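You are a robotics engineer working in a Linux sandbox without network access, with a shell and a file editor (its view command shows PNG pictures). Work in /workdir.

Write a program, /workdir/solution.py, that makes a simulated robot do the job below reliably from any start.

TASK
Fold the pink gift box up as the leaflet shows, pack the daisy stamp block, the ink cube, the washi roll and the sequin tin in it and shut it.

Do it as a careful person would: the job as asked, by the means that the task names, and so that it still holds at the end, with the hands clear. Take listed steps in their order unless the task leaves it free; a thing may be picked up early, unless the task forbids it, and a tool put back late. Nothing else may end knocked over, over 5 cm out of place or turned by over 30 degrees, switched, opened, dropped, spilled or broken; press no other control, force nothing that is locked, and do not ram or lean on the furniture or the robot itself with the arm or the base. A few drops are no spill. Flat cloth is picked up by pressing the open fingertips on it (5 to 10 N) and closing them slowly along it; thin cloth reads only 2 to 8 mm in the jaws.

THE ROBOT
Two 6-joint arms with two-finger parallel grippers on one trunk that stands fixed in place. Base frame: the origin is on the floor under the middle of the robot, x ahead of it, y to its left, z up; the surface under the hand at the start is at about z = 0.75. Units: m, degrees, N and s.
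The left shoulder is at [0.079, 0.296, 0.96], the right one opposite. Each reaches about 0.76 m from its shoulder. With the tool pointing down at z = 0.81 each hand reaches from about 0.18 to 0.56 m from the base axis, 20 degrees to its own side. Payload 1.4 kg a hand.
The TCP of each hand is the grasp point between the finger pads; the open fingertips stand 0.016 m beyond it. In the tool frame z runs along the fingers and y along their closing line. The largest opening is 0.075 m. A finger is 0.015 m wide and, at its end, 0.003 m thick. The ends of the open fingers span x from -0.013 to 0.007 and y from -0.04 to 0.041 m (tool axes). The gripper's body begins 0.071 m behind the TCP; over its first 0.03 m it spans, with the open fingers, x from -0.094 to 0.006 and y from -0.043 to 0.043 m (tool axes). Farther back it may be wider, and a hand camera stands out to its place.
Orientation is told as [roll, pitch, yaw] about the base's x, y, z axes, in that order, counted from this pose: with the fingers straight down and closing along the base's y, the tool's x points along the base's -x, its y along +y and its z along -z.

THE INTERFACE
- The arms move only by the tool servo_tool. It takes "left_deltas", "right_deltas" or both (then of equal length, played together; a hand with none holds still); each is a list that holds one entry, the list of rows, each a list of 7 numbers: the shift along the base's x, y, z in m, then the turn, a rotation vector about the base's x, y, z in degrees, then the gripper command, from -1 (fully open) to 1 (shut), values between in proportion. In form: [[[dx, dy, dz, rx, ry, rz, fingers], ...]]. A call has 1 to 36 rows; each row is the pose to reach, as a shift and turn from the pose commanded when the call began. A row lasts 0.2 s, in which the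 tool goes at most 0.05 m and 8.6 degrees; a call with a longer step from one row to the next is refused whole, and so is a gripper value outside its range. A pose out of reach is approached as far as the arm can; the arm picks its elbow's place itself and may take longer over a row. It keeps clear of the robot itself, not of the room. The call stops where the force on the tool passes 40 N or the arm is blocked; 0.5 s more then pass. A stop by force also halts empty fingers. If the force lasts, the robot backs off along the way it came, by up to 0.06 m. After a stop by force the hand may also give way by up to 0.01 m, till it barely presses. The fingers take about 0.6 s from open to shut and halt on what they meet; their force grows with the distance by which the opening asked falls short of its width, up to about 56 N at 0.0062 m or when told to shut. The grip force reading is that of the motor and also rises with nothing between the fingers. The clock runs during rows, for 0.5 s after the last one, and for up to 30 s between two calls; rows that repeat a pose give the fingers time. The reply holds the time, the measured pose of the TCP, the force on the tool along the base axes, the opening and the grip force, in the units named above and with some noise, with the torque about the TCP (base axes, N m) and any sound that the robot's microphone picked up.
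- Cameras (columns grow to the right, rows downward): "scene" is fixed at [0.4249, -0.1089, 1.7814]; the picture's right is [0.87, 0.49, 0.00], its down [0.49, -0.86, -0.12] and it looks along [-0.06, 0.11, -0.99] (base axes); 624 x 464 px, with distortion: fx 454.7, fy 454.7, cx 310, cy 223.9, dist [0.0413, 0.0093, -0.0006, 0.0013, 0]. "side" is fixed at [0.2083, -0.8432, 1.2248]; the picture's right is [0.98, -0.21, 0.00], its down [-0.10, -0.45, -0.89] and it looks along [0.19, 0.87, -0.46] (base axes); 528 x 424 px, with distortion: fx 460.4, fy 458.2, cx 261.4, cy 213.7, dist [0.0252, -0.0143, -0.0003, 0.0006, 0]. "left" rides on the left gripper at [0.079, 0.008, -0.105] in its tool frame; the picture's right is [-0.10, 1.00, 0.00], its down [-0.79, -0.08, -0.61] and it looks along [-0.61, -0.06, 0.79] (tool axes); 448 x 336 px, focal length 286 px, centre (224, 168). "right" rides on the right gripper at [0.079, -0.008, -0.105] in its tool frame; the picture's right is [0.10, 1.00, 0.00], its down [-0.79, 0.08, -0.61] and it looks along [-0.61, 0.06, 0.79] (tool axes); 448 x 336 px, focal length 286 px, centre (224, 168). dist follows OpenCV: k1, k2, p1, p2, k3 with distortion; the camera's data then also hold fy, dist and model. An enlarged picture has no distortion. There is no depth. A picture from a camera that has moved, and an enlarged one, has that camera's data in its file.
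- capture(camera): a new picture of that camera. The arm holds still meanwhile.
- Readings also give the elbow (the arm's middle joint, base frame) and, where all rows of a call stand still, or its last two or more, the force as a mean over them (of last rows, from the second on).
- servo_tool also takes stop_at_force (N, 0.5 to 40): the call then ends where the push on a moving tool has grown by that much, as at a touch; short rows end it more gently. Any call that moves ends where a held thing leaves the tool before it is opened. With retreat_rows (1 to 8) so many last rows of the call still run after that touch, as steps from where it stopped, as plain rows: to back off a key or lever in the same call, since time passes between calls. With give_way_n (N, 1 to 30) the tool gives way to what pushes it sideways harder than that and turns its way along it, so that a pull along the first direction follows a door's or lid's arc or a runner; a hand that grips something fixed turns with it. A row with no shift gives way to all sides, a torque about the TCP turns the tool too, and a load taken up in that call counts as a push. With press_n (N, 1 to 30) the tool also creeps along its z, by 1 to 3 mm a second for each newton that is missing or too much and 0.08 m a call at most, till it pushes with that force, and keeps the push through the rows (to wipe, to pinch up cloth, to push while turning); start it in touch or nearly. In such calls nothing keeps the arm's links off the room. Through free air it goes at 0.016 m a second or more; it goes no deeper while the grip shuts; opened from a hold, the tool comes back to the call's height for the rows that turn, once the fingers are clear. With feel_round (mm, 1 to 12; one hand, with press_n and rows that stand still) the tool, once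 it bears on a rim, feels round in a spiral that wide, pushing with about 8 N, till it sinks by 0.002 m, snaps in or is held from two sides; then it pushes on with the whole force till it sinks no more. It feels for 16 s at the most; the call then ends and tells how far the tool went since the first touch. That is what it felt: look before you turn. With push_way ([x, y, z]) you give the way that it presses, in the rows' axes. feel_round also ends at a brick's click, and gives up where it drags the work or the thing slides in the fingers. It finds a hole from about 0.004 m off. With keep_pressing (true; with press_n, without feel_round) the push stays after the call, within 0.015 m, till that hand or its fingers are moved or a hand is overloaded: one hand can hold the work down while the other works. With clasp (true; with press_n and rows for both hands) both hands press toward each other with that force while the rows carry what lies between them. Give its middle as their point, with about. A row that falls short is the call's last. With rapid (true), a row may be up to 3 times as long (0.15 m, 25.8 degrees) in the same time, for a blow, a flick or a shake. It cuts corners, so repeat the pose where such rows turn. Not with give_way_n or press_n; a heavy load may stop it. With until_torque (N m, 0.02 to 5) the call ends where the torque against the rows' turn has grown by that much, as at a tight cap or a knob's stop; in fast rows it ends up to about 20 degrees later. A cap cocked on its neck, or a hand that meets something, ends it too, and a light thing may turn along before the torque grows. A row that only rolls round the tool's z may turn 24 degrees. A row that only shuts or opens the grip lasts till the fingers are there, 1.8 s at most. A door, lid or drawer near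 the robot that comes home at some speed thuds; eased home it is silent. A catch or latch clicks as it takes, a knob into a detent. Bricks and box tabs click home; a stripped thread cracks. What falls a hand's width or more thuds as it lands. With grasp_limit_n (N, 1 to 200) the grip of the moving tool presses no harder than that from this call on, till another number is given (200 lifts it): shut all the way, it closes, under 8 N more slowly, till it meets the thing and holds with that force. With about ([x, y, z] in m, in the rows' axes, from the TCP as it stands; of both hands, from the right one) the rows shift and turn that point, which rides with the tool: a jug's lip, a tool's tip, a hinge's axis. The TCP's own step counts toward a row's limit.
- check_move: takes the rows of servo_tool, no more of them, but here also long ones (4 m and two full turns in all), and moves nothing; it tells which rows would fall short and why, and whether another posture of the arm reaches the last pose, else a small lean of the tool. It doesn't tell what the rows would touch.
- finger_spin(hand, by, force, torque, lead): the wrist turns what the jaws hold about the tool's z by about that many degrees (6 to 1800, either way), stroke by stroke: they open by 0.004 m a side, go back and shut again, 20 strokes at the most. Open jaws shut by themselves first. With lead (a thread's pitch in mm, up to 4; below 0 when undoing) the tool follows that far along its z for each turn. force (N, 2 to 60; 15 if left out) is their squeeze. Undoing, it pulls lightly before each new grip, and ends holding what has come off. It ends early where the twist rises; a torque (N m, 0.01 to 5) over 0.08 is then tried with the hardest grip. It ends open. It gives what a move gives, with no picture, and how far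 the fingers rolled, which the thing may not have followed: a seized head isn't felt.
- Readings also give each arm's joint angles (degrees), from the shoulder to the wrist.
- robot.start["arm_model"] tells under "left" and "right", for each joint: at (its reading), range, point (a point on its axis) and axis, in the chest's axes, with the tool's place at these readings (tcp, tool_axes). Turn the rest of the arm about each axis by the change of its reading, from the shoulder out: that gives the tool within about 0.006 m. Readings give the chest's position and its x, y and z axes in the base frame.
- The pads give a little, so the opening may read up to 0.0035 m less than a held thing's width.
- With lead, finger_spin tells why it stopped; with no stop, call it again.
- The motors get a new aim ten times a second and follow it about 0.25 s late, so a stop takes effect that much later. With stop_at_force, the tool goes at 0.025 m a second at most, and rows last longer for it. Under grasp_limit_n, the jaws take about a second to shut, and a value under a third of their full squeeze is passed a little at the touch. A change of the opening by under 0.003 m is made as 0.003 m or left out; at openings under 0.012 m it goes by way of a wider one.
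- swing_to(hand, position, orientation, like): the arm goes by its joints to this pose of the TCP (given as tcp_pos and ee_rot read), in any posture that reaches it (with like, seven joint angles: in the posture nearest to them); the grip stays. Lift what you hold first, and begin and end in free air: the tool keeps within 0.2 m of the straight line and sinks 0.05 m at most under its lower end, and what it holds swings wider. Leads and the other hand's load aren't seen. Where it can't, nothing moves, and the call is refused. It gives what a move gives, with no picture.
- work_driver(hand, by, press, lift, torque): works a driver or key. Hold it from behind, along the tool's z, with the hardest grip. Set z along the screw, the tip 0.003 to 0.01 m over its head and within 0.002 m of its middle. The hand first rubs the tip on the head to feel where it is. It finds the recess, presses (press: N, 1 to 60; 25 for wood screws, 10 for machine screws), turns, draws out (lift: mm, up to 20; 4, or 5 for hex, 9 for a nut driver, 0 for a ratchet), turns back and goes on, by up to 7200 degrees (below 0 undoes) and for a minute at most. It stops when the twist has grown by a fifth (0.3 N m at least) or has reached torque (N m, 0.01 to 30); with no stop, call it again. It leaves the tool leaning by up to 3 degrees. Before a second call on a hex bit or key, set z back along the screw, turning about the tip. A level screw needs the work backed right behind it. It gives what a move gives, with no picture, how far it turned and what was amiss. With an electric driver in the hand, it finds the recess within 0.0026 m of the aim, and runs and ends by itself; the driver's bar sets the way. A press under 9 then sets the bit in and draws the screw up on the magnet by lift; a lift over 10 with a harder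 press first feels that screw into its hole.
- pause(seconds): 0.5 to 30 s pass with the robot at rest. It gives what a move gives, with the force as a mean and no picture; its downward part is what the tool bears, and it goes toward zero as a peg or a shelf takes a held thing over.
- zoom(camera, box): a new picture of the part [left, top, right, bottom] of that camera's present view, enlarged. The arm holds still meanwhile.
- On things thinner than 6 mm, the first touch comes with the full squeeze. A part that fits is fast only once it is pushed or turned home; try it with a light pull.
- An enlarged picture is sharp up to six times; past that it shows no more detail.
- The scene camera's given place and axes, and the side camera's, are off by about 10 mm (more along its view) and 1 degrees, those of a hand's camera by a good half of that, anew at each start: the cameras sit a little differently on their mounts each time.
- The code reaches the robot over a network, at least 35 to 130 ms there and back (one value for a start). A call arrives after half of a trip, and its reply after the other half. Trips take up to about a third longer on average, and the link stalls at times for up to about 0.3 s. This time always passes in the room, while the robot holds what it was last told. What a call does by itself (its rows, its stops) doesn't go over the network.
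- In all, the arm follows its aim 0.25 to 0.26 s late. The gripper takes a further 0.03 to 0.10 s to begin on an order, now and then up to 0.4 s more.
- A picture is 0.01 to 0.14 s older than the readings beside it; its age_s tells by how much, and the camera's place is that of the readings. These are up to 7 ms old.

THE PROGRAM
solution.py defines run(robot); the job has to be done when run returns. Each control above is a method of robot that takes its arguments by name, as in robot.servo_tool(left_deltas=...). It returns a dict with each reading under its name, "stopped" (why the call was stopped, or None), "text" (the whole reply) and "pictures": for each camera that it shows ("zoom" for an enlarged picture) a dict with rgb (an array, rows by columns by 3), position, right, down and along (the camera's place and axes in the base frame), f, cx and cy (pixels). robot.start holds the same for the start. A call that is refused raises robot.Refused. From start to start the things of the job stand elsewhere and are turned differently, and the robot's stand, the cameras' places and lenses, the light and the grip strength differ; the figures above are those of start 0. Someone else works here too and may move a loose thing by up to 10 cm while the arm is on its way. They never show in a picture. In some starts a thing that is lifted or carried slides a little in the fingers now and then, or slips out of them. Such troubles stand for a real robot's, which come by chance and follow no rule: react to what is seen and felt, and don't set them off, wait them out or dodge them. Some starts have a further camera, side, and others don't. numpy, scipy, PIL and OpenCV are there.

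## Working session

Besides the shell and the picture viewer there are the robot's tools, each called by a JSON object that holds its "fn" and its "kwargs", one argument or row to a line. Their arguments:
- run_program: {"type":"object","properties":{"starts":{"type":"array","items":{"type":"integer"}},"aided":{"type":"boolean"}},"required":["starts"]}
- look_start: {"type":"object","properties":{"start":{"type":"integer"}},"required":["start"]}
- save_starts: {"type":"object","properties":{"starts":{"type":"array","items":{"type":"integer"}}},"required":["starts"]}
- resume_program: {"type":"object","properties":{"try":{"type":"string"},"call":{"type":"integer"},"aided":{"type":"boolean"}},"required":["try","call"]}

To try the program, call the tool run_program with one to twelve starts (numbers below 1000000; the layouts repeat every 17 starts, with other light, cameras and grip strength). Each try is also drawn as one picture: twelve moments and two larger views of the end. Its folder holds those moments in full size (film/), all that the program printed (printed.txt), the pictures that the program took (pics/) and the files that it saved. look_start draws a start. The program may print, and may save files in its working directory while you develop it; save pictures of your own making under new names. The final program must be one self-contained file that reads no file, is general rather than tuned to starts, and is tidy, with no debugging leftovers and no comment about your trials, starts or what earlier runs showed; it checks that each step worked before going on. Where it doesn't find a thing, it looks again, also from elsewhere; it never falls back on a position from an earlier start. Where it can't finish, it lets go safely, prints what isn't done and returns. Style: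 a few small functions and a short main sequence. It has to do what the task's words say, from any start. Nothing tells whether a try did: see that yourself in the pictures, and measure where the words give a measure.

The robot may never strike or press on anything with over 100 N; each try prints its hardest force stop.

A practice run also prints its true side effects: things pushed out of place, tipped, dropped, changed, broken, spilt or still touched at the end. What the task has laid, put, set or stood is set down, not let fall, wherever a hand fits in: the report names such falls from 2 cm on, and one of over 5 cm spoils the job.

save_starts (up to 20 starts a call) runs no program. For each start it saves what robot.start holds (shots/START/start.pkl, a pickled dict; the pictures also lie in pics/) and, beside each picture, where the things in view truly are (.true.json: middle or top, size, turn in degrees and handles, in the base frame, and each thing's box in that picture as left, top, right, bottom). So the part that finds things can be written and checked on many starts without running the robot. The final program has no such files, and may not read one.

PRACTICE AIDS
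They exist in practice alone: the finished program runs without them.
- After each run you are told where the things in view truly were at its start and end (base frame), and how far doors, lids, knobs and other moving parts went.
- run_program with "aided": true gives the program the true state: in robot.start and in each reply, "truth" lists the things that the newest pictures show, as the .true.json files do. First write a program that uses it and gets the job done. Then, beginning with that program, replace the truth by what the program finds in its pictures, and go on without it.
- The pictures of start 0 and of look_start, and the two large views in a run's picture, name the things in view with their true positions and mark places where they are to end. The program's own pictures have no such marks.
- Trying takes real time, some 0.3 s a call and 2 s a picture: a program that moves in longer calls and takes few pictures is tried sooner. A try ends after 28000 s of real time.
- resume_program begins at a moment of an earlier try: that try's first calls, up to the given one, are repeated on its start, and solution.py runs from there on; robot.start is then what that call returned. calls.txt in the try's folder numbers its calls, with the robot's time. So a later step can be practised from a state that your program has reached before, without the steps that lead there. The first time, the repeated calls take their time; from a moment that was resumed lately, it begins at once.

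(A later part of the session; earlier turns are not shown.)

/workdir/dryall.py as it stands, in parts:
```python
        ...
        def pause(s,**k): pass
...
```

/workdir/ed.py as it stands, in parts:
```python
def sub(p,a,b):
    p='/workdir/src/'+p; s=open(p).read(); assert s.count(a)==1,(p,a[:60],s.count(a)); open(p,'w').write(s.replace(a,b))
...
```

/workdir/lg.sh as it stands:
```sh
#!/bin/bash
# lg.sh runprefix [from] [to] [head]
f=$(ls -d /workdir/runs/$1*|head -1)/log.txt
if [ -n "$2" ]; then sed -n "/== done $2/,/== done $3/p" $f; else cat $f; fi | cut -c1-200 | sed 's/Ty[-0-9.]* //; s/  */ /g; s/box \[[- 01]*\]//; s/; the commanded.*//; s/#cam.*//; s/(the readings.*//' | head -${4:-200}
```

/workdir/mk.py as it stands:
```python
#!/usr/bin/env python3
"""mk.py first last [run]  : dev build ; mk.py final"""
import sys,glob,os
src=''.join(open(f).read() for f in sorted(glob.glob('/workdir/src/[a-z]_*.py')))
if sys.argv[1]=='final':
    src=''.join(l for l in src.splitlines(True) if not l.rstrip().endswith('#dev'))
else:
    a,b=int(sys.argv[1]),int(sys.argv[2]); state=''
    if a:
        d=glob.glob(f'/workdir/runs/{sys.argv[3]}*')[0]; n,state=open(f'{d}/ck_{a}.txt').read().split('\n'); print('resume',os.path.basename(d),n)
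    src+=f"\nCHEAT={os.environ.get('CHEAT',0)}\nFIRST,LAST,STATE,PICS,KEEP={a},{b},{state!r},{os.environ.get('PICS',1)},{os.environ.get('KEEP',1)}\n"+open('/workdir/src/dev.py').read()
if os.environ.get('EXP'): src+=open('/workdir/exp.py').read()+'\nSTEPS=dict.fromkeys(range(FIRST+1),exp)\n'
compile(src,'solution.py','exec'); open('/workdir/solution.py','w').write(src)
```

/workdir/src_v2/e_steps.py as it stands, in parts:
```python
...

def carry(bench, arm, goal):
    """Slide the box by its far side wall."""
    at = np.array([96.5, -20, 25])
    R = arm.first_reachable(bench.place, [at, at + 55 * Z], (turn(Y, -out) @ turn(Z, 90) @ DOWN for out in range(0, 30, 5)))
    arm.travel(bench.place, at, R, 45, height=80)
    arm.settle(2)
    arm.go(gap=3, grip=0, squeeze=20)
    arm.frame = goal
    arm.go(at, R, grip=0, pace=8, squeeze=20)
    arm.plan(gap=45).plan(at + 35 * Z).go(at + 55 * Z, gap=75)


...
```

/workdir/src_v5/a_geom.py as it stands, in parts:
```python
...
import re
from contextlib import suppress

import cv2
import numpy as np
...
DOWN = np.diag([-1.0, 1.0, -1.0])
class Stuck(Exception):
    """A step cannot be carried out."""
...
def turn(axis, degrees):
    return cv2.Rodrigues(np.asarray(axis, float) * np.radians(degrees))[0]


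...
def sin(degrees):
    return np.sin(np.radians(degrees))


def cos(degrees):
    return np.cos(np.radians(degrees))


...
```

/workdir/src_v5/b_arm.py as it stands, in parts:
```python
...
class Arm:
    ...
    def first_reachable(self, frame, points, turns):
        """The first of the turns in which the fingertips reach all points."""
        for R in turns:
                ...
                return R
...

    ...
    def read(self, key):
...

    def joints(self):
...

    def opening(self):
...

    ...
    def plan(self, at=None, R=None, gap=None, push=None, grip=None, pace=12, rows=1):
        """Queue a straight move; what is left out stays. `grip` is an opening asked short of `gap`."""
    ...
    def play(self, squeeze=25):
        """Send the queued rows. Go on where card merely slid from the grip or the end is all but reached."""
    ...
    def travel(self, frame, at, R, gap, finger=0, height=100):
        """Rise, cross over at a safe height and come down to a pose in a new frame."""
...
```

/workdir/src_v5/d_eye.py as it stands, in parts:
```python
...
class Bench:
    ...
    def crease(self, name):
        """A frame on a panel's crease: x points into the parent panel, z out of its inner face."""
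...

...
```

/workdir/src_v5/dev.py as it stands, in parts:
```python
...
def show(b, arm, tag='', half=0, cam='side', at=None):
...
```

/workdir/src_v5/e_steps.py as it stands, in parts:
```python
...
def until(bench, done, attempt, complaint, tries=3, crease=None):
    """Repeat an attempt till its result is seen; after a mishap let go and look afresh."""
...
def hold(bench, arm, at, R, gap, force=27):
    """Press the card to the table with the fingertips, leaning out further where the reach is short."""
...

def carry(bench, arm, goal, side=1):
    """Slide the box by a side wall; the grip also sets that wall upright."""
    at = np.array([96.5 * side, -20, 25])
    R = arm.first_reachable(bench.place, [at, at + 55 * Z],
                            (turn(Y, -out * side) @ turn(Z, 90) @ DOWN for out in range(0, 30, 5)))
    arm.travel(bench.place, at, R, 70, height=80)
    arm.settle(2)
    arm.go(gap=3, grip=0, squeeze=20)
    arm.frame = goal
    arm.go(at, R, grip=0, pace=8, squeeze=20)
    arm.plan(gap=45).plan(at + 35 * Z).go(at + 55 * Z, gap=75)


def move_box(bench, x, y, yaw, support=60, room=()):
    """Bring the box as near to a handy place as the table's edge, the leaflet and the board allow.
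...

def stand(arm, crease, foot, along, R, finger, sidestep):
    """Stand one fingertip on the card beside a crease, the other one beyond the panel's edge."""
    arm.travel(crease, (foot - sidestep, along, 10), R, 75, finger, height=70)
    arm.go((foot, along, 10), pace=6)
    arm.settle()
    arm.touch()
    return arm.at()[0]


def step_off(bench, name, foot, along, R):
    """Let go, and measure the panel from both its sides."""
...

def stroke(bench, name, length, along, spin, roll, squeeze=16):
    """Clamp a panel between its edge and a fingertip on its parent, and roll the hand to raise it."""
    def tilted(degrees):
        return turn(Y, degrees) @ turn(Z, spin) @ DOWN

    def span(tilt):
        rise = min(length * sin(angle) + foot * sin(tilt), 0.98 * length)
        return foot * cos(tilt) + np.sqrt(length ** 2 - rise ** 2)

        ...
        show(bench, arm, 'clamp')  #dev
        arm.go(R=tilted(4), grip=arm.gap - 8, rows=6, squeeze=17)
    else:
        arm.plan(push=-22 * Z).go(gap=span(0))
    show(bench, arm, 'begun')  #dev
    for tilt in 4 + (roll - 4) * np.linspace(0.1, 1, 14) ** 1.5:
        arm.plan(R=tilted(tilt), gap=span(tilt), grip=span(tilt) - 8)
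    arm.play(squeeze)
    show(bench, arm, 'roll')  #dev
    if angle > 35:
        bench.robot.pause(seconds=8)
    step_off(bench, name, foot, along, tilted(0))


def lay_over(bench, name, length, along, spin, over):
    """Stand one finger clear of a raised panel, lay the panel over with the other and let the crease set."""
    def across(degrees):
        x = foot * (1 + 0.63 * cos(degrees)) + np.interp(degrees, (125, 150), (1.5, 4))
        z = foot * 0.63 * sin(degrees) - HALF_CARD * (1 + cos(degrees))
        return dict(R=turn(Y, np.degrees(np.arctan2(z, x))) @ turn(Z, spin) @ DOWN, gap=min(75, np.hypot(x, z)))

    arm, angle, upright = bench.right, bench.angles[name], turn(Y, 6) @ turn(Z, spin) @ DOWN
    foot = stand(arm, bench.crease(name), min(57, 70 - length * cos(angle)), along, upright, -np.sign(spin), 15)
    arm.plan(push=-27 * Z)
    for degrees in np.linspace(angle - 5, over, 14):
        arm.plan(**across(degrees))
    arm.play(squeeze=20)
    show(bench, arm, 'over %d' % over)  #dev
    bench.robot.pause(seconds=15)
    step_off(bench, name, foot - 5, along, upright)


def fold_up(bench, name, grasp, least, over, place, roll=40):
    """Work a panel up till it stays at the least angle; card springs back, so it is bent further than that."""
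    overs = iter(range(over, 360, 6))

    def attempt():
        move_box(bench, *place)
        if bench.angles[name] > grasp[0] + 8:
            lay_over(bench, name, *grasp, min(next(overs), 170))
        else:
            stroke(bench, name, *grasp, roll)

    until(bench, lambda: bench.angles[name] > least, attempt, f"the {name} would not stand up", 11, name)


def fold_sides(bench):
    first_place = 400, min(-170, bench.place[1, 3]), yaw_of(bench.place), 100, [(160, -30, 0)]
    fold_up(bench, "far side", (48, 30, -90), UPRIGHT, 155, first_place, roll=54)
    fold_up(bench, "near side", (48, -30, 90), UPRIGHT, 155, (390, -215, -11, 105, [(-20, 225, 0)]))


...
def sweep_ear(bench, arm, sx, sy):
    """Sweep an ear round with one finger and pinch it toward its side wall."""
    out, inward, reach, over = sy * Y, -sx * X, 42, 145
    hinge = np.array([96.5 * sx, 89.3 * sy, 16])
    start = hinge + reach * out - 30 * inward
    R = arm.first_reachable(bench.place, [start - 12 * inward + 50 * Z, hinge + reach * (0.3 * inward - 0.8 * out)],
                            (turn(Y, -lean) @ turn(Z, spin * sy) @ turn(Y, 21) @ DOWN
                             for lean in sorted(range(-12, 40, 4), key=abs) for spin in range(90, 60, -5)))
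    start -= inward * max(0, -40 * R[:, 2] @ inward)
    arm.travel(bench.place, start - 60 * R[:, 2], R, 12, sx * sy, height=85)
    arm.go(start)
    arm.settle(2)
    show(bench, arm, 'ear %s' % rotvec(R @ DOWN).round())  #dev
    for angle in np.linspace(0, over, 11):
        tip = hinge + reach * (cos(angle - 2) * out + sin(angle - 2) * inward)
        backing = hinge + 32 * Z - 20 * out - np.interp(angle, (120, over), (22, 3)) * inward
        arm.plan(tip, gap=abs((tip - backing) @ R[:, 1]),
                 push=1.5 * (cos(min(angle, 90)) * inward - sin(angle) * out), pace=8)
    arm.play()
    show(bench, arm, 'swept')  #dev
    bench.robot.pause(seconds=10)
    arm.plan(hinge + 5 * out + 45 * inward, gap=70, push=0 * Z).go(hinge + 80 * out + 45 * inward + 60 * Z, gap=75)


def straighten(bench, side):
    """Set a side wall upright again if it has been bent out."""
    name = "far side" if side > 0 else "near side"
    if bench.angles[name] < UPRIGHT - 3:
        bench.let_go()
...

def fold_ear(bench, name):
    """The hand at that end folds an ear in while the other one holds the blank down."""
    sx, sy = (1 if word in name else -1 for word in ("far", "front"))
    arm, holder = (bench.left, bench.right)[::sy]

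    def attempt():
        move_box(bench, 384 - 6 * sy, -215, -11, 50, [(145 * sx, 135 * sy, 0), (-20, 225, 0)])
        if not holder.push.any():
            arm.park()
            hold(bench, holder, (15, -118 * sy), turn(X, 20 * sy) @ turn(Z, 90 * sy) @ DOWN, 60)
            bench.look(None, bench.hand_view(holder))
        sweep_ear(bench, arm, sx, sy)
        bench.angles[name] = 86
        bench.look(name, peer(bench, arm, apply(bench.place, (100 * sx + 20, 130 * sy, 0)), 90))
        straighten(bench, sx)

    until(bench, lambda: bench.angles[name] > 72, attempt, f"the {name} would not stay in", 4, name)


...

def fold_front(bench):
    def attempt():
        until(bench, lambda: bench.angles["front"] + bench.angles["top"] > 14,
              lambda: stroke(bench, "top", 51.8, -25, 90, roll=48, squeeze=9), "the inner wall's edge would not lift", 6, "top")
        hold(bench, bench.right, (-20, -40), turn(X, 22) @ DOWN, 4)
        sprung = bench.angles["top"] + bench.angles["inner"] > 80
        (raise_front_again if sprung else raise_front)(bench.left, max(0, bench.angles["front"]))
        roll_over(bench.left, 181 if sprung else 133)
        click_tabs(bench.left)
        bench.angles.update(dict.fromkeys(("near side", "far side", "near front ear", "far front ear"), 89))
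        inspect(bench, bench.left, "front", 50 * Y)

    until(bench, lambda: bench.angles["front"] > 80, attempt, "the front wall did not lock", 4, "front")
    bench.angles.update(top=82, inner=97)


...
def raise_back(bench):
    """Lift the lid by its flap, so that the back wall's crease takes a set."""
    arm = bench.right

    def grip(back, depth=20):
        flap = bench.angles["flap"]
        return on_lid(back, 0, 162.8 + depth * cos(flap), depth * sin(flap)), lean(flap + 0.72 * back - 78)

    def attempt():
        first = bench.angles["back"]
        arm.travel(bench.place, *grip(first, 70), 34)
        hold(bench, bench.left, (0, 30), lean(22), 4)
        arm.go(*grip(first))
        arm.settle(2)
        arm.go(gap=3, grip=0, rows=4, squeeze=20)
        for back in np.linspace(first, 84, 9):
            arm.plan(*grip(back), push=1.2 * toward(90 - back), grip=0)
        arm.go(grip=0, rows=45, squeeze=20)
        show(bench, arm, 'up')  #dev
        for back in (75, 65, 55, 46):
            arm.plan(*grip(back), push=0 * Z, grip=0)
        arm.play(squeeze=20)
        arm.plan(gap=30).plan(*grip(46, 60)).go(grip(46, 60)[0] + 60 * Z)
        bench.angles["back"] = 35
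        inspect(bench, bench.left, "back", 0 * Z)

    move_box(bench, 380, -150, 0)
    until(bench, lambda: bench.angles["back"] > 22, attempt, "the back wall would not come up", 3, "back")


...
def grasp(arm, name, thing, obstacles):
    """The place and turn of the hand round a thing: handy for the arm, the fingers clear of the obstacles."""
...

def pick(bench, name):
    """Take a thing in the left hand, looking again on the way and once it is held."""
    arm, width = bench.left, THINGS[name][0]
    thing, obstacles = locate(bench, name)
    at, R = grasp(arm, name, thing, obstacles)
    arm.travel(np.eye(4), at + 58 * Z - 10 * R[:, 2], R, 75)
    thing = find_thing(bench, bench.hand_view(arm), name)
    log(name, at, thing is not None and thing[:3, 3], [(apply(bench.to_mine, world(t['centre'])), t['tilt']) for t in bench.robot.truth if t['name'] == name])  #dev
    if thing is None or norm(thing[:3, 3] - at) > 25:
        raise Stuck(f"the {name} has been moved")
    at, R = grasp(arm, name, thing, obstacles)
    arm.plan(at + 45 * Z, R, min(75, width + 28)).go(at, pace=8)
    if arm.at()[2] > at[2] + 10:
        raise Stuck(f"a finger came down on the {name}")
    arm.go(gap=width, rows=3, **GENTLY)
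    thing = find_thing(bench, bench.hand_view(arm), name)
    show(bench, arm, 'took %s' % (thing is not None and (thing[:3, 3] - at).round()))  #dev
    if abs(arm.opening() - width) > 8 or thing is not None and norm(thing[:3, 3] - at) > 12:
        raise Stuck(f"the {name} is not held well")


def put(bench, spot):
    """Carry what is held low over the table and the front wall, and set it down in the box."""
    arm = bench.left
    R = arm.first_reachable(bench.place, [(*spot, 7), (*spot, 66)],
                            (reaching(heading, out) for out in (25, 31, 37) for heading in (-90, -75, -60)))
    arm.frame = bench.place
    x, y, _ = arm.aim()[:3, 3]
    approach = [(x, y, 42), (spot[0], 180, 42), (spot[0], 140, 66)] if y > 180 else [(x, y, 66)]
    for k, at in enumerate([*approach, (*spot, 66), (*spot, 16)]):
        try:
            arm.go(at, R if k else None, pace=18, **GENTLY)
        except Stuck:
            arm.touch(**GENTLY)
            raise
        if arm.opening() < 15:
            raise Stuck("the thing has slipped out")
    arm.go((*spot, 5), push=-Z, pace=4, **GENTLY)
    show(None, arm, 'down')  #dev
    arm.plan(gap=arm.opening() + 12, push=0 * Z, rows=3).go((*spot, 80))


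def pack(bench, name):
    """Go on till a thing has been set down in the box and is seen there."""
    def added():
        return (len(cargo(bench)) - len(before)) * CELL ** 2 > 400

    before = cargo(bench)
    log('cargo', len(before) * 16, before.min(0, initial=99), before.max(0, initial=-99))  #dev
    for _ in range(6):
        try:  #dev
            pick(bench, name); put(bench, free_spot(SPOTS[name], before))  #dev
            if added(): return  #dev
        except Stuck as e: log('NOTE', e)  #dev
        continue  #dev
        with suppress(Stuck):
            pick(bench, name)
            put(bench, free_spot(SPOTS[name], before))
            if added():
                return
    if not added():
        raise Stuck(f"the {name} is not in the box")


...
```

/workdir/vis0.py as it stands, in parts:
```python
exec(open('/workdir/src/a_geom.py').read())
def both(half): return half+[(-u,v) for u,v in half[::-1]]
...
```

```bash
cd /workdir && cat > /tmp/e1.py <<'E'
exec(open('/workdir/ed.py').read())
f='e_steps.py'
span(f,'def stroke(bench','    show(bench, arm, \'roll\')','''def prise(bench, name, length, along, spin, heel):
    """Clamp a flat panel between its edge and a fingertip on its parent, and lift it a little."""
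    arm, inner = bench.right, -np.sign(spin)
    foot = stand(arm, bench.crease(name), min(70 - length, 29.5), along, tilted(-2.8, spin, heel), inner, 0)
    arm.finger = 0.3 * inner
    arm.go(push=-22 * Z)
    arm.go(grip=foot + length - 16, rows=4, squeeze=15)
    arm.q, arm.gap, arm.finger = arm.joints(), arm.opening(), inner
    show(bench, arm, 'clamp %d' % heel)  #dev
    arm.go(R=tilted(4, spin, heel), grip=arm.gap - 8, rows=6, squeeze=17)
    return foot


def coax(bench, name, length, along, spin, heel):
    """Hold a flat panel up till it stays just off the table, so that more of its edge can be gripped."""
    arm, foot = bench.right, prise(bench, name, length, along, spin, heel)
    arm.go(R=tilted(length / 6 - 2.8, spin, heel), grip=arm.gap - 8, squeeze=17)
    bench.robot.pause(seconds=20)
    show(bench, arm, 'coaxed')  #dev
    arm.go(R=tilted(0, spin, heel), grip=arm.gap - 8, rows=6, squeeze=17)
    step_off(bench, name, foot, along, tilted(0, spin))


def stroke(bench, name, length, along, spin, heel, roll, squeeze=16):
    """Roll the hand round a fingertip on a panel's parent, while the other finger takes the panel's edge along."""
    def span(tilt):
        rise = min(length * sin(angle) + foot * sin(tilt), 0.98 * length)
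        return foot * cos(tilt) + np.sqrt(length ** 2 - rise ** 2)

    arm, angle = bench.right, max(0, bench.angles[name])
    if angle < 10:
        foot = prise(bench, name, length, along, spin, heel)
    else:
        foot, heel = min(70 - length * cos(angle) - HALF_CARD * sin(angle), 0.75 * length), 0
        foot = stand(arm, bench.crease(name), foot, along, tilted(2, spin), -np.sign(spin), 20)
        arm.plan(push=-22 * Z).go(gap=span(0))
    show(bench, arm, 'begun')  #dev
    for tilt in 4 + (roll - 4) * np.linspace(0.1, 1, 14) ** 1.5:
        arm.plan(R=tilted(tilt, spin, heel), gap=span(tilt), grip=span(tilt) - 8)
    arm.play(squeeze)
''')
sub(f,"R=turn(Y, np.degrees(np.arctan2(z, x))) @ turn(Z, spin) @ DOWN, gap","R=tilted(np.degrees(np.arctan2(z, x)), spin), gap")
sub(f,"turn(Y, 6) @ turn(Z, spin) @ DOWN","tilted(6, spin)")
span(f,'    overs = iter(range','def fold_sides','''    overs, tries = count(over, 6), enumerate(cycle(HEELS))

    def attempt():
        again, heel = next(tries)
        move_box(bench, *place)
        if again and bench.angles[name] < 4:
            coax(bench, name, *grasp, heel)
        if bench.angles[name] > grasp[0] + 8:
            lay_over(bench, name, *grasp, min(next(overs), 170))
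        else:
            stroke(bench, name, *grasp, heel, roll)

    until(bench, lambda: bench.angles[name] > least, attempt, f"the {name} would not stand up", 14, name)


''')
sub(f,'''def stand(arm, crease''','''HEELS = 4, 0, 7, 2, -2  # how far the fingertips are set on their heels, try by try


def tilted(degrees, spin, heel=0):
    """The hand closes across a crease and is rolled about it."""
    return turn(Y, degrees) @ turn(Z, spin) @ turn(Y, heel) @ DOWN


def stand(arm, crease''')
span(f,'def fold_front(bench):','        hold(bench, bench.right, (-20, -40)','''def lift_inner_wall(bench):
    def attempt():
        stroke(bench, "top", 51.8, -25, 90, next(heels), roll=48, squeeze=9)

    heels, angles = cycle(HEELS), bench.angles
    until(bench, lambda: angles["front"] + angles["top"] > 14, attempt, "the inner wall would not lift", 10, "top")


def fold_front(bench):
    def attempt():
        lift_inner_wall(bench)
''')
sub('a_geom.py','from contextlib import suppress\n','from contextlib import suppress\nfrom itertools import count, cycle\n')
sub(f,'''    arm.plan(hinge + 5 * out + 45 * inward, gap=70, push=0 * Z).go(hinge + 80 * out + 45 * inward + 60 * Z, gap=75)
''','''    show(bench, arm, 'waited', 70)  #dev
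    a0 = arm.aim()[:3, 3]; g0 = arm.gap  #dev
    for t in (0.25, 0.5, 0.75, 1): arm.go(a0 + t * (hinge + 5 * out + 45 * inward - a0), gap=g0 + t * (70 - g0), push=0 * Z); show(bench, arm, 'out %.2f' % t, 70)  #dev
    for t in (0.33, 0.66, 1): arm.go(hinge + 5 * out + 45 * inward + t * (75 * out + 60 * Z)); show(bench, arm, 'up %.2f' % t, 70)  #dev
    arm.go(hinge + 80 * out + 45 * inward + 60 * Z, gap=75)
''')
E
python3 - < /tmp/e1.py; for d in runs/096_start*; do echo -n "${d:14}: "; grep -A1 -E "^swept" $d/log.txt | grep -v "^--" | sed -E 's/^swept.*box \[[^]]*\]/ |/; s/^ *look#.*off \[[^]]*\] [a-z]* [^ ]* />/; s/#cam.*//; s/[nf][bf]e:[-0-9]* ?//g' | tr -d '\n' | cut -c1-200; echo; done; ./mk.py 2 2 096_start20
```

```text
19:  | ns:90>ns 84(84.5)  | fs:87   elsewhere? [ 8.4 19.4  0.   0.   0.  -0. ] | ns:89>ns 85(85.2)  | >fs 86(85.7) 

20:  | ns:90>ns 84(85.1)  | fs:84 >fs 73(?)  | ns:89>ns 86(86.2)  | >fs 74(73.2)  | fs:74>fs 74(73.2)  | fs:75>fs 74(73.2)  | >fs 74(73.2) 

23:  | ns:90>ns 86(85.9)  | fs:85 >fs 83(82.5)  | ns:89>ns 88(?)  | fs:80>fs 82(82.9)  | >fs 82(83.6)  | >fs 85(84.1) 

24:  | ns:91>ns 86(86.3)  | fs:87 >fs 85(84.6)  | ns:90>ns 87(87.6)  | fs:86>fs 84(83.5) 

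26:  | ns:89>ns 86(85.7)  | fs:87 >fs 85(84.2)  | ns:89>ns 88(?)  | >fs 85(84.0) 

27:  | >ns 85(86.0)  | fs:87 >fs 83(81.5)  | ns:90>ns 88(?)  | >fs 83(82.0) 

28:  | ns:87>ns 82(83.4)  | fs:89 >fs 85(82.6)  | ns:91>ns 90(?)  | fs:82>fs 83(82.3) 

29:  | ns:89>ns 84(84.4)  | fs:87 >fs 85(84.5)  | ns:89>ns 86(85.2)  | fs:83>fs 86(86.1) 

30:  | ns:92>ns 86(87.2)  | ns:90>ns 86(86.7)  | fs:87 >fs 86(85.0)  | ns:92>ns 88(?)  | fs:84>fs 87(85.8) 

31:  | ns:90>ns 85(85.3)  | >fs 85(?)  | >ns 87(?)  | >fs 86(84.7) 

32:  | ns:90>ns 84(84.4)  | fs:88 >fs 85(84.5)  | ns:90>ns 86(?)  | fs:83>fs 87(86.1) 

33:  | ns:90>ns 85(86.0)  | fs:87 >fs 84(?)  | ns:90>ns 81(87.1)  | fs:79>fs 84(83.3) 

resume 096_start20 213
```

{"fn": "resume_program", "kwargs": {
  "try": "096_start20",
  "call": 213,
  "aided": true
}}

```text
start 20: the program ran to its end; ended at 1096 s after 315 calls; force stops 0; side effects: none; picture: runs/104_start20/film.png
truly, at the start (base frame, m): pink gift box middle [0.552, -0.21, 0.751], turned 159.0 degrees; daisy stamp block middle [0.492, 0.154, 0.768], turned -45.0 degrees; pink gift box inside top [0.551, -0.211, 0.753], turned 159.0 degrees; ink cube middle [0.544, 0.093, 0.768], turned -55.0 degrees; washi roll middle [0.424, 0.095, 0.768], turned 131.0 degrees; sequin tin middle [0.476, 0.034, 0.767], turned -39.0 degrees; pink gift box right side middle [0.439, -0.167, 0.751], turned to 0.0 degrees (shut 90.0, open 0.0); pink gift box right back ear middle [0.4, -0.27, 0.751], turned to 0.0 degrees (shut 90.0, open 0.0); pink gift box right front ear middle [0.48, -0.062, 0.751], turned to -0.0 degrees (shut 90.0, open 0.0); pink gift box right lid wing middle [0.37, -0.375, 0.751], turned to 0.0 degrees (shut 90.0, open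 0.0); pink gift box back wall middle [0.513, -0.313, 0.751], turned to -0.0 degrees (shut 90.0, open 0.0); pink gift box front wall middle [0.592, -0.106, 0.751], turned to -0.0 degrees (shut 90.0, open 0.0); order board middle [0.484, 0.094, 0.754], turned -49.0 degrees; pink gift box wall top middle [0.601, -0.081, 0.751], turned to -0.0 degrees (shut 90.0, open 0.0); pink gift box inner wall middle [0.611, -0.056, 0.751], turned to 0.0 degrees (shut 90.0, open 0.0); pink gift box lid middle [0.475, -0.412, 0.751], turned to 0.0 degrees (shut 90.0, open 0.0)
truly, at the end (base frame, m): pink gift box middle [0.39, -0.22, 0.752], turned 169.0 degrees; daisy stamp block middle [0.492, 0.154, 0.768], turned -45.0 degrees; pink gift box inside top [0.389, -0.221, 0.753], turned 169.0 degrees; ink cube middle [0.544, 0.093, 0.768], turned -55.0 degrees; washi roll middle [0.424, 0.095, 0.768], turned 131.0 degrees; sequin tin middle [0.476, 0.034, 0.767], turned -39.0 degrees; pink gift box lid flap middle [0.327, -0.531, 0.752], turned to 0.0 degrees (shut 90.0, open 0.0); pink gift box right lid wing middle [0.238, -0.413, 0.751], turned to -0.0 degrees (shut 90.0, open 0.0); pink gift box lid middle [0.347, -0.432, 0.751], turned to 0.0 degrees (shut 90.0, open 0.0); pink gift box right back ear middle [0.302, -0.288, 0.779], turned to 88.1 degrees (shut 90.0, open 0.0); pink gift box left lid wing middle [0.455, -0.457, 0.752], turned to 0.1 degrees (shut 90.0, open 0.0); pink gift box back wall middle [0.368, -0.328, 0.751], turned to 0.0 degrees (shut 90.0, open 0.0); pink gift box left back ear middle [0.449, -0.318, 0.782], turned to 86.6 degrees (shut 90.0, open 0.0); pink gift box right side middle [0.292, -0.2, 0.776], turned to 83.1 degrees (shut 90.0, open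 0.0); pink gift box left side middle [0.491, -0.24, 0.775], turned to 73.2 degrees (shut 90.0, open 0.0)
truly, parts that move: pink gift box right side turns from 90 (shut) to 0 (open) degrees: 0 at the start, 0 to 144.2 on the way, 83.1 at the end; pink gift box right back ear turns from 90 (shut) to 0 (open) degrees: 0 at the start, -22.6 to 149 on the way, 88.1 at the end; pink gift box right front ear turns from 90 (shut) to 0 (open) degrees: -0 at the start, -22.6 to 147.7 on the way, 87.2 at the end; pink gift box right lid wing turns from 90 (shut) to 0 (open) degrees: 0 at the start, 0 to 0 on the way, -0 at the end; pink gift box back wall turns from 90 (shut) to 0 (open) degrees: -0 at the start, -0.2 to 0.2 on the way, 0 at the end; pink gift box front wall turns from 90 (shut) to 0 (open) degrees: -0 at the start, -0.1 to 0.4 on the way, -0 at the end; pink gift box wall top turns from 90 (shut) to 0 (open) degrees: -0 at the start, -0 to 0.5 on the way, 0 at the end; pink gift box inner wall turns from 90 (shut) to 0 (open) degrees: 0 at the start, 0 to 0.1 on the way, 0.1 at the end
```

```bash
cd /workdir && ./lg.sh 104 | grep -v TEXT | cut -c1-150 | sed -n 14,52p; ls runs/104*/s_*.png | head -20 | xargs -n1 basename | tr '\n' ' '
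```

```text
up 1.00 r [ -51 -169 74] e [ 0 0 -2] F [-1 0 -1] o70/0 box [-2 0 1 1 0] 
 look#11 [ 415. -233.] -10.9 sc 272 off [-1 0 1 1 0] nbe 88(88.6) ns 84(84.7) 
goal 414 -230 -11
ear [ 16. 16. -89.] r [ 126 -130 16] e [-1 1 0] F [ 0 0 -1] o12/0  fbe:-8
swept r [ 75 -56 16] e [4 0 0] F [ 3 -2 -1] o29/0  fbe:146 fs:82
waited r [ 75 -56 16] e [4 0 0] F [ 3 -2 -1] o29/0  
out 0.25 r [ 66 -61 17] e [-1 4 1] F [-2 1 1] o39/1  fbe:134 fs:79
out 0.50 r [ 59 -73 18] e [-2 2 2] F [-2 1 0] o49/0  fbe:115 fs:75
out 0.75 r [ 53 -84 17] e [-3 1 1] F [-3 0 1] o60/0  fbe:99 fs:73
out 1.00 r [ 48 -93 16] e [-3 1 0] F [-3 2 1] o70/0  fbe:88
up 0.33 r [ 50 -118 34] e [-2 1 -1] F [-1 0 -1] o70/0  
up 0.66 r [ 51 -142 54] e [-1 2 -2] F [-1 1 -2] o70/0  
up 1.00 r [ 51 -169 74] e [ 0 1 -2] F [-1 0 0] o70/0  
 look#20 [ 413. -233.] -10.6 sc 263 off [1 0 1 0 0] fbe 87(86.8) fs 73(?) 
 look#21 [ 409. -232.] -10.8 sc 446 off [ 0 -1 1 0 0] fs 74(73.1) 
goal 414 -230 -11
hold r [ 13 -118 1] e [-2 0 -3] F [ 0 -1 29] o60/0  nbe:88
 look#22 [ 409. -232.] -10.8 sc 239 off [0 0 1 0 0] 
ear [-14. 18. 74.] l [-128 132 16] e [2 1 0] F [ 1 0 -1] o12/0  
swept l [-75 59 14] e [-3 3 -2] F [-3 3 2] o30/0  nfe:147 ns:91
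waited l [-75 59 14] e [-3 3 -2] F [-3 3 2] o30/0  
out 0.25 l [-67 69 11] e [ 0 4 -5] F [ 3 -2 -1] o41/0  nfe:129 ns:83
out 0.50 l [-64 79 11] e [-2 4 -5] F [ 3 -1 -2] o51/0  nfe:113
out 0.75 l [-59 88 11] e [-2 3 -5] F [ 3 -1 -2] o60/0  nfe:98
out 1.00 l [-54 96 11] e [-2 1 -5] F [ 2 -1 -2] o70/0  nfe:89
up 0.33 l [-51 119 33] e [ 1 0 -3] F [ 2 -2 0] o70/0  nfe:88
up 0.66 l [-50 145 53] e [ 1 1 -3] F [ 2 -1 0] o70/0  
up 1.00 l [-50 170 74] e [ 2 1 -2] F [ 2 -1 -1] o70/0  
 look#31 [ 409. -230.] -10.8 sc 314 off [ 1 -2 1 0 0] nfe 84(87.8) ns 82(?) 
WRONG near front ear
goal 414 -230 -11
ear [-35. -6. 77.] l [140 131 15] e [-2 0 -1] F [ 3 -2 -2] o12/0 box [ 1 -2 1 0 0] 
swept l [79 52 27] e [ 8 -4 11] F [-4 3 2] o38/0 box [ 1 -2 1 0 0] ffe:13
waited l [79 52 27] e [ 8 -4 11] F [-4 3 2] o38/0 box [ 1 -2 1 0 0] 
out 0.25 l [72 57 23] e [ 5 -8 7] F [ 4 -3 -1] o47/1 box [ 1 -2 1 0 0] fs:80
out 0.50 l [66 69 20] e [ 4 -6 4] F [ 4 -2 -1] o55/0 box [ 1 -2 1 0 0] fs:77
out 0.75 l [60 82 17] e [ 4 -2 1] F [ 4 -2 -1] o62/0 box [ 1 -2 1 0 0] fs:74
out 1.00 l [53 96 12] e [ 2 2 -4] F [ 3 -2 -1] o70/0 box [ 1 -2 1 0 0] fs:73
up 0.33 l [ 52 122 32] e [ 0 3 -4] F [ 3 -1 -1] o70/0 box [ 1 -2 1 0 0] 
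s_003.png s_004.png s_005.png s_006.png s_007.png s_008.png s_009.png s_010.png s_012.png s_013.png s_014.png s_015.png s_016.png s_017.png s_018.png s_019.png s_023.png s_024.png s_025.png s_026.png 
```

```bash
cd /workdir && python3 - <<'E'
exec(open('/workdir/ed.py').read())
f='e_steps.py'
span(f,'    for angle in np.linspace(0, over, 11):','def fold_ear(bench','''    for angle in np.linspace(0, over, 11):
        tip = hinge + reach * (cos(angle - 2) * out + sin(angle - 2) * inward)
        arm.plan(tip, gap=gap_for(tip, np.interp(angle, (120, over), (22, 3))),
                 push=1.5 * (cos(min(angle, 90)) * inward - sin(angle) * out), pace=8)
    arm.play()
    show(bench, arm, 'swept')  #dev
    bench.robot.pause(seconds=10)
    tip += 42 * inward
    arm.go(tip, gap=gap_for(tip, 3), push=0 * Z, pace=5)
    show(bench, arm, 'eased')  #dev
    arm.plan(tip - 5 * inward, gap=75).go(tip - 5 * inward - 65 * R[:, 2])
    show(bench, arm, 'left')  #dev


''')
sub(f,'''    """Sweep an ear round with one finger and pinch it toward its side wall."""
''','''    """Sweep an ear round with one finger and pinch it toward its side wall, which the other finger backs."""
    def gap_for(tip, clearance):
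        return min(75, abs((tip - hinge - 32 * Z + 20 * out + clearance * inward) @ R[:, 1]))

''')
sub(f,"        straighten(bench, sx)\n","")
span(f,'def carry(bench','    arm.travel(bench.place, at, R, 70','''def carry(bench, arm, goal):
    """Slide the box by its far wall."""
    at = np.array([96.5, -20, 25])
    R = arm.first_reachable(bench.place, [at, at + 55 * Z], (tilted(-out, 90) for out in range(0, 30, 5)))
''')
sub(f,"[(*spot, 7), (*spot, 66)],","[(*spot, 7), (*spot, 74)],")
sub(f,'''    approach = [(x, y, 42), (spot[0], 180, 42), (spot[0], 140, 66)] if y > 180 else [(x, y, 66)]
    for k, at in enumerate([*approach, (*spot, 66), (*spot, 16)]):''','''    approach = [(x, y, 45), (spot[0], 190, 45), (spot[0], 150, 74)] if y > 190 else [(x, y, 74)]
    for k, at in enumerate([*approach, (*spot, 74), (*spot, 16)]):''')
sub(f,'''        if arm.opening() < 15:
            raise Stuck("the thing has''','''        show(None, arm, 'way%d' % k)  #dev
        if arm.opening() < 15:
            raise Stuck("the thing has''')
sub(f,"            pick(bench, name); put(","            move_box(bench, 380, -150, 0); pick(bench, name); put(")
sub(f,'''            pick(bench, name)
            put(''','''            move_box(bench, 380, -150, 0)
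            pick(bench, name)
            put(''')
E
./lg.sh 096_start31 | sed -n '/done 5/,$p' | cut -c1-170 | head -16; ./mk.py 2 2 096_start20
```

```text
== done 5 raise_back call 570 sim 1300 real 1493
 look#36 [ 394. -152.] -0.3 sc 312 off [0 0 0 0 0] 
cargo 0 [99 99] [-99 -99]
daisy stamp block [645.9 137.1 11. ] [641.8 143.1 9. ] [(array([648.7, 140. , 18.5]), 0)]
took False l [640 145 8] e [-1 2 -3] F [-2 -1 2] o45/15  flap:67 lid:-0
down l [-41 -38 7] e [-3 0 2] F [ 0 -1 8] o45/16 box [ 13 -150 0 10 0] 
 elsewhere? [ 14.4 -155.9 0. 0. 0. 8. ]
 look#37 [ 408. -302.] 9.8 sc 267 off [-2 1 0 0 0] 
daisy stamp block [ 350.1 -196.5 3.5] [ 353.5 -205.2 1.5] [(array([ 348.8, -195.4, 10.5]), 0)]
took [ 2. -4. -2.] l [ 352 -205 5] e [-2 0 2] F [0 1 5] o45/15 box [-1 -3 0 0 0] 
NOTE the left hand cannot reach
daisy stamp block [ 350.6 -196.9 3.5] [ 354.1 -205.7 1.5] [(array([ 348.8, -195.4, 10.5]), 0)]
took [ 1. -4. -2.] l [ 352 -203 5] e [-2 2 2] F [-1 2 5] o45/15 box [-1 -3 0 0 0] 
NOTE the left hand cannot reach
daisy stamp block [ 350.7 -197. 3.5] [ 354.6 -204.8 1.5] [(array([ 349.8, -195.4, 10.5]), 0)]
took [ 2. -5. -2.] l [ 353 -205 5] e [-1 0 1] F [0 1 5] o45/12 box [-1 -3 0 0 0] 
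resume 096_start20 213
```

{"fn": "resume_program", "kwargs": {
  "try": "096_start20",
  "call": 213,
  "aided": true
}}

```text
start 20: the program ran to its end; ended at 767 s after 111 calls; force stops 0; side effects: none; picture: runs/105_start20/film.png
truly, at the start (base frame, m): pink gift box middle [0.552, -0.21, 0.751], turned 159.0 degrees; daisy stamp block middle [0.492, 0.154, 0.768], turned -45.0 degrees; pink gift box inside top [0.551, -0.211, 0.753], turned 159.0 degrees; ink cube middle [0.544, 0.093, 0.768], turned -55.0 degrees; washi roll middle [0.424, 0.095, 0.768], turned 131.0 degrees; sequin tin middle [0.476, 0.034, 0.767], turned -39.0 degrees; pink gift box right side middle [0.439, -0.167, 0.751], turned to 0.0 degrees (shut 90.0, open 0.0); pink gift box right back ear middle [0.4, -0.27, 0.751], turned to 0.0 degrees (shut 90.0, open 0.0); pink gift box right front ear middle [0.48, -0.062, 0.751], turned to -0.0 degrees (shut 90.0, open 0.0); pink gift box right lid wing middle [0.37, -0.375, 0.751], turned to 0.0 degrees (shut 90.0, open 0.0); pink gift box back wall middle [0.513, -0.313, 0.751], turned to -0.0 degrees (shut 90.0, open 0.0); pink gift box front wall middle [0.592, -0.106, 0.751], turned to -0.0 degrees (shut 90.0, open 0.0); order board middle [0.484, 0.094, 0.754], turned -49.0 degrees; pink gift box wall top middle [0.601, -0.081, 0.751], turned to -0.0 degrees (shut 90.0, open 0.0); pink gift box inner wall middle [0.611, -0.056, 0.751], turned to 0.0 degrees (shut 90.0, open 0.0); pink gift box lid middle [0.475, -0.412, 0.751], turned to 0.0 degrees (shut 90.0, open 0.0)
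truly, at the end (base frame, m): pink gift box middle [0.4, -0.231, 0.752], turned 169.0 degrees; daisy stamp block middle [0.492, 0.154, 0.768], turned -45.0 degrees; pink gift box inside top [0.4, -0.232, 0.753], turned 169.0 degrees; ink cube middle [0.544, 0.093, 0.768], turned -55.0 degrees; washi roll middle [0.424, 0.095, 0.768], turned 131.0 degrees; sequin tin middle [0.476, 0.034, 0.767], turned -39.0 degrees; pink gift box right lid wing middle [0.251, -0.426, 0.751], turned to -0.0 degrees (shut 90.0, open 0.0); pink gift box lid flap middle [0.342, -0.542, 0.752], turned to 0.0 degrees (shut 90.0, open 0.0); pink gift box lid middle [0.36, -0.443, 0.751], turned to 0.0 degrees (shut 90.0, open 0.0); pink gift box right back ear middle [0.315, -0.3, 0.777], turned to 88.5 degrees (shut 90.0, open 0.0); pink gift box back wall middle [0.38, -0.339, 0.752], turned to -0.0 degrees (shut 90.0, open 0.0); pink gift box left lid wing middle [0.468, -0.467, 0.752], turned to 0.1 degrees (shut 90.0, open 0.0); pink gift box left back ear middle [0.461, -0.328, 0.782], turned to 87.6 degrees (shut 90.0, open 0.0); pink gift box right side middle [0.304, -0.212, 0.776], turned to 86.0 degrees (shut 90.0, open 0.0); pink gift box left side middle [0.502, -0.25, 0.775], turned to 73.2 degrees (shut 90.0, open 0.0); pink gift box right front ear middle [0.348, -0.135, 0.777], turned to 87.5 degrees (shut 90.0, open 0.0)
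truly, parts that move: pink gift box right side turns from 90 (shut) to 0 (open) degrees: 0 at the start, 0 to 91.1 on the way, 86 at the end; pink gift box right back ear turns from 90 (shut) to 0 (open) degrees: 0 at the start, -8.4 to 149 on the way, 88.5 at the end; pink gift box right front ear turns from 90 (shut) to 0 (open) degrees: -0 at the start, -8.4 to 147.4 on the way, 87.5 at the end; pink gift box right lid wing turns from 90 (shut) to 0 (open) degrees: 0 at the start, 0 to 0 on the way, -0 at the end; pink gift box back wall turns from 90 (shut) to 0 (open) degrees: -0 at the start, -0.4 to 0.1 on the way, -0 at the end; pink gift box front wall turns from 90 (shut) to 0 (open) degrees: -0 at the start, -0.1 to 0.1 on the way, 0 at the end; pink gift box wall top turns from 90 (shut) to 0 (open) degrees: -0 at the start, -0 to 0.5 on the way, -0 at the end; pink gift box inner wall turns from 90 (shut) to 0 (open) degrees: 0 at the start, 0 to 0.1 on the way, 0.1 at the end
```

```bash
cd /workdir && ./lg.sh 105 | grep -v TEXT | cut -c1-130 | head -40
```

```text
goal 414 -230 -11
 look#1 [ 415. -233.] -10.5 sc 262 off [0 0 1 0 0] 
hold l [ 10 117 5] e [-1 -1 -4] F [ 2 1 30] o60/0  ffe:-8 fs:73 nfe:-8 ns:86
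 look#2 [ 418. -234.] -11.1 sc 124 off [-3 -1 1 1 0] 
ear [ 14. 18. -74.] r [-130 -130 16] e [1 1 0] F [0 0 0] o12/0 box [-3 -1 1 1 0] nbe:-8
swept r [-74 -57 15] e [-3 -1 -1] F [ 1 -3 -1] o30/1 box [-3 -1 1 1 0] nbe:148 ns:91
eased r [-36 -54 16] e [-7 2 0] F [-1 2 0] o71/0 box [-3 -1 1 1 0] nbe:89 ns:87
left r [-28 -78 75] e [ 0 0 -1] F [ 1 0 -1] o75/0 box [-3 -1 1 1 0] ns:86
 look#3 [ 416. -234.] -10.7 sc 305 off [-1 -1 1 0 0] nbe 88(88.6) ns 85(86.2) 
goal 414 -230 -11
ear [ 16. 16. -89.] r [ 127 -130 15] e [ 0 1 -1] F [-2 0 0] o12/0  fbe:-8
swept r [ 74 -55 16] e [3 1 0] F [ 1 -1 -2] o27/1  fbe:147 fs:83
eased r [ 34 -55 16] e [5 1 0] F [ 3 -1 -1] o70/0  fbe:88 fs:81
left r [ 34 -78 75] e [-1 1 -2] F [-1 0 -1] o75/0  fs:73
 look#4 [ 415. -233.] -10.5 sc 260 off [ 0 -1 1 0 0] fbe 88(87.6) fs 74(?) 
goal 414 -230 -11
hold r [ 14 -118 1] e [-2 0 -4] F [-1 0 29] o60/0  
 look#5 [ 415. -234.] -10.5 sc 196 off [0 0 0 0 0] 
ear [-14. 18. 74.] l [-130 132 14] e [ 0 1 -2] F [-2 1 1] o12/0  
swept l [-74 59 14] e [-3 3 -2] F [-2 3 1] o30/1  nfe:146 ns:91
eased l [-32 55 15] e [-3 -1 -1] F [-4 2 0] o72/0  nfe:88 ns:86
left l [-27 79 73] e [ 1 0 -3] F [0 1 0] o75/0  
 look#6 [ 415. -232.] -10.5 sc 368 off [ 0 -2 1 0 0] nfe 84(87.6) ns 85(?) 
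WRONG near front ear
goal 414 -230 -11
ear [-35. -6. 77.] l [140 135 10] e [-2 3 -6] F [-5 2 1] o12/0 box [ 0 -2 1 0 0] 
swept l [78 50 27] e [ 7 -5 11] F [-4 3 3] o40/0 box [ 0 -2 1 0 0] ffe:18
eased l [31 56 12] e [ 2 0 -4] F [ 4 -2 -2] o75/0 box [ 0 -2 1 0 0] 
left l [ 6 79 67] e [-2 0 -3] F [ 2 -3 0] o75/0 box [ 0 -2 1 0 0] 
 look#7 [ 415. -233.] -10.4 sc 312 off [ 0 -1 1 0 0] ffe 17(17.7) fs 74(73.1) 
goal 414 -230 -11
ear [-35. -6. 77.] l [140 133 9] e [-3 1 -7] F [ 5 -2 -1] o12/0  
swept l [79 51 27] e [ 7 -5 11] F [-2 3 1] o39/0  ffe:21
eased l [31 56 12] e [ 2 -1 -4] F [ 3 -1 0] o75/0  
left l [ 6 80 68] e [-1 1 -3] F [ 2 -2 0] o75/0  
 look#8 [ 414. -233.] -10.2 sc 325 off [ 1 -1 1 0 0] ffe 21(21.3) fs 74(73.2) 
goal 414 -230 -11
ear [-35. -6. 77.] l [143 130 16] e [ 1 -1 0] F [-2 1 1] o12/0  
swept l [78 51 27] e [ 7 -5 11] F [-4 4 1] o39/1  
eased l [30 57 12] e [ 1 0 -4] F [ 4 -2 -1] o74/0  
```

```bash
cd /workdir && cat runs/096_start20/log.txt | sed -n '/done 0/,/done 1/p' | cut -c1-170 | head -24; sed -n 118,222p src/d_eye.py
```

```text
== done 0 prepare call 41 sim 95 real 83
goal 464 -266 -20
hold r [ -1 -58   3] e [0 0 0] F [ 2  1 21] Ty0.2 o4/0 box [0 0 0 0 0] 
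dragged [ -3.  -4. -16.] r [ -76 -145    3] e [ 1  0 -1] F [ 5  5 14] Ty0.0 o4/1 box [-72 -81   0  -1   0] 
  look#3 [ 469. -262.] -21.8 sc 406 off [0 0 1 0 0]  #cam 
clamp r [16 30  2] e [1 2 6] F [ 0  1 25] Ty-0.4 o67/13 box [3 0 0 0 0] 
begun r [15 30  3] e [-1  2  6] F [-2 -1 22] Ty-1.0 o67/14 box [3 0 0 0 0] fs:9
TEXT ['stopped in row 16 (right hand): the held thing left the tool; the commanded pose is now the measured one']
roll r [10 29 -2] e [-5  0  2] F [ 3  2 28] Ty-0.2 o47/0 box [-3  0  0  0  0] fs:30
IK short right 3 [  0.4  63.2  41.   71.9  90.7 -66.1]
IK short right 9 [ -0.2  62.5  41.   69.8  90.8 -67.1]
  look#4 [ 466. -260.] -21.4 sc 457 off [-1 -1  1  0  0] fs 29(29.5) #cam 
goal 464 -241 -20
begun r [27 30  3] e [-1  1  2] F [-3  0 20] Ty-0.7 o71/6 box [0 0 0 0 0] fs:31
roll r [25 28  3] e [-4 -2  2] F [-1 -1 22] Ty0.0 o20/0 box [-1 -1  0  0  0] fs:134
IK short right 2 [  0.7  62.9  41.   72.3  90.7 -66.2]
IK short right 8 [  0.2  62.5  41.   70.3  90.8 -67.1]
  look#5 [ 465. -260.] -21.3 sc 433 off [0 0 1 0 0] fs 70(70.0) #cam 
goal 464 -241 -20
over 155 r [48 31  0] e [-7  3 -1] F [ 0  0 24] Ty0.5 o32/4 box [-1  0  0  0  0] fbe:-16 ffe:-16 fs:142
  look#6 [ 463. -258.] -21.1 sc 468 off [0 0 1 0 0] fs 86(86.2) #cam 
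goal 469 -255 -11
  look#7 [ 467. -255.] -12.2 sc 311 off [1 0 1 0 0]  #cam 
clamp r [ 25 -30   1] e [ 6 -1  4] F [-2 -1 24] Ty-0.8 o69/12 box [1 0 0 0 0] fs:86


class Bench:
    """The robot's arms and cameras, and what is known of the box."""

    def __init__(self, robot):
        self.robot, self.left, self.right = robot, Arm(robot, "left"), Arm(robot, "right")
        self.left.other, self.right.other = self.right, self.left
        self.scene, self.scene_fix = robot.start["pictures"]["scene"], np.eye(4)
        self.place, self.angles = np.eye(4), dict.fromkeys(PANELS, 0.0)

    def scene_view(self, points=None):
        """An undistorted picture from the scene camera, enlarged to the given points."""
        size = np.array(self.scene["rgb"].shape[1::-1])
        corners = np.array([0 * size, size])
        if points is not None:
            whole = View(self.scene, self.scene_fix @ stated_pose(self.scene))
            pixels = whole.pixels(apply(inv(whole.camera), points))
            corners = np.clip([pixels.min(0) - 25, pixels.max(0) + 25], [[0], [40]], [size - 40, size])
        picture = self.robot.zoom(camera="scene", box=corners.astype(int).ravel().tolist())["pictures"]["zoom"]
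        view = View(picture, self.scene_fix @ stated_pose(picture))
        for arm in self.left, self.right:
            view.hide(arm.chain(arm.q)[1][1:4])
        return view

    def hand_view(self, arm):
        picture = self.robot.capture(camera=arm.name)["pictures"][arm.name]
        posture = arm.solve(stated_pose(picture) @ inv(arm.stated_mount), arm.q, False)[0], arm.way
        view = View(picture, arm.true_camera(*posture, arm.errors))
        view.posture = posture
        return view

    def crease(self, name):
        """A frame on a panel's crease: x points into the parent panel, z out of its inner face."""
        parent, out, distance, _ = PANELS[name]
        T = panel_poses(self.place, self.angles)[list(PANELS).index(parent)]
        return T @ pose(distance * out, np.c_[-out, np.cross(out, Z), Z])

    def middle(self, name):
        return on_rim(panel_poses(self.place, self.angles))[RIM_PANEL == list(PANELS).index(name)].mean(0)

    def search(self, view, turns=180):
        """Where the box lies roughly, by its shape from above."""
        seen = np.float32(from_above(view, view.pink, 3) > 0.15) - 0.5 * from_above(view, view.clear, 3)
        slant = (self.place - view.camera)[:2, 3] / view.camera[2, 3]
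        matches = []
        for yaw in yaw_of(self.place) + np.arange(-turns, turns, 4):
            shape = np.zeros((181, 181), np.float32)
            for T, panel in zip(panel_poses(pose(R=turn(Z, yaw)), self.angles), PANELS.values()):
                corners = panel[3] @ T[:3, :2].T + T[:3, 3]
                cv2.fillPoly(shape, [np.int32((corners[:, :2] + corners[:, 2:] * slant)[:, ::-1] / CELL + 90.5)], 1)
            overlap = cv2.filter2D(seen, -1, shape, borderType=cv2.BORDER_CONSTANT)
            matches.append((overlap.max(), yaw, overlap.argmax()))
        _, yaw, cell = max(matches)
        return pose(GRID.reshape(-1, 3)[cell], turn(Z, yaw))

    def guesses(self, name):
        """How a crease, and those that move with it, may stand."""
        if name in STATES:
            return [dict(zip(STATES[name][0], state)) for state in STATES[name][1:]]
        parent = PANELS[name][0]
        return [{name: angle, **({parent: self.angles[parent]} if "ear" in name else {})} for angle in range(0, 106, 10)]

    def fit(self, views, place, guess):
        """The score, place and crease angles of the box that fits the views best, near a guess."""
        angles = {**self.angles, **guess}
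        names = [name for name in PANELS if name in guess or "ear" in name or angles[name] > 5]
        spread = np.r_[20, 20, 8, [12 if name in guess else 3 for name in names], CAMERA_SPREAD[:6 * len(views)]]

        def box(x):
            changed = {name: angles[name] + change for name, change in zip(names, x[3:])}
            return place @ pose((x[0], x[1], 0), turn(Z, x[2])), {**angles, **changed}

        def model(x):
            poses, errors = panel_poses(*box(x)), x[3 + len(names):].reshape(-1, 6)
            return [inv(view.camera @ nudge(error)) @ poses for view, error in zip(views, errors)]

        x, score = fit_edges(views, model, spread, 0 * spread, (30, 20, 12, 7, 4, 3))
        place, angles = box(x)
        self.last_x = {**getattr(self, 'last_x', {}), score: x[9 + len(names):]}  #dev
        return score, place, {name: angles[name] for name in guess}

    def look(self, name=None, *hand_views):
        """Measure where the box lies and how far a crease is folded, from above and from the hands."""
        views = [self.scene_view(on_rim(panel_poses(self.place, self.angles))), *hand_views]
        keep('look', views=[(cv2.imencode('.jpg', v.rgb, [1, 97])[1].ravel(), v.focal, v.centre, v.camera) for v in views], place=self.place, angles=dict(self.angles), name=name, truth=self.robot.truth, to_mine=getattr(self, 'to_mine', None), joints=[a.chain(a.q)[1] for a in (self.left, self.right)])  #dev
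        self.last_x = {}  #dev
        found = self.search(views[0], 32)
        places = [self.place, found] if norm(between(self.place, found)) > 20 else [self.place]
        if len(places) > 1: log('  elsewhere?', between(self.place, found))  #dev
        fits = [self.fit(views, place, guess) for place in places for guess in (self.guesses(name) if name else [{}])]
        score, place, angles = max(fits, key=lambda fit: fit[0])
        if score < 20:
            log('  look#%d low' % _kept[0], score)  #dev
            raise Stuck("the box is not seen as it should be")
        self.place = place
        self.angles.update(angles)
        report(self, list(angles), score, self.last_x[score])  #dev
        return views[0]

    def let_go(self):
        """Take both hands off the work. A hand that is held up on its way tries once more."""
        for move in Arm.ease, Arm.park, Arm.park:
            for arm in self.left, self.right:
                with suppress(Stuck):
```

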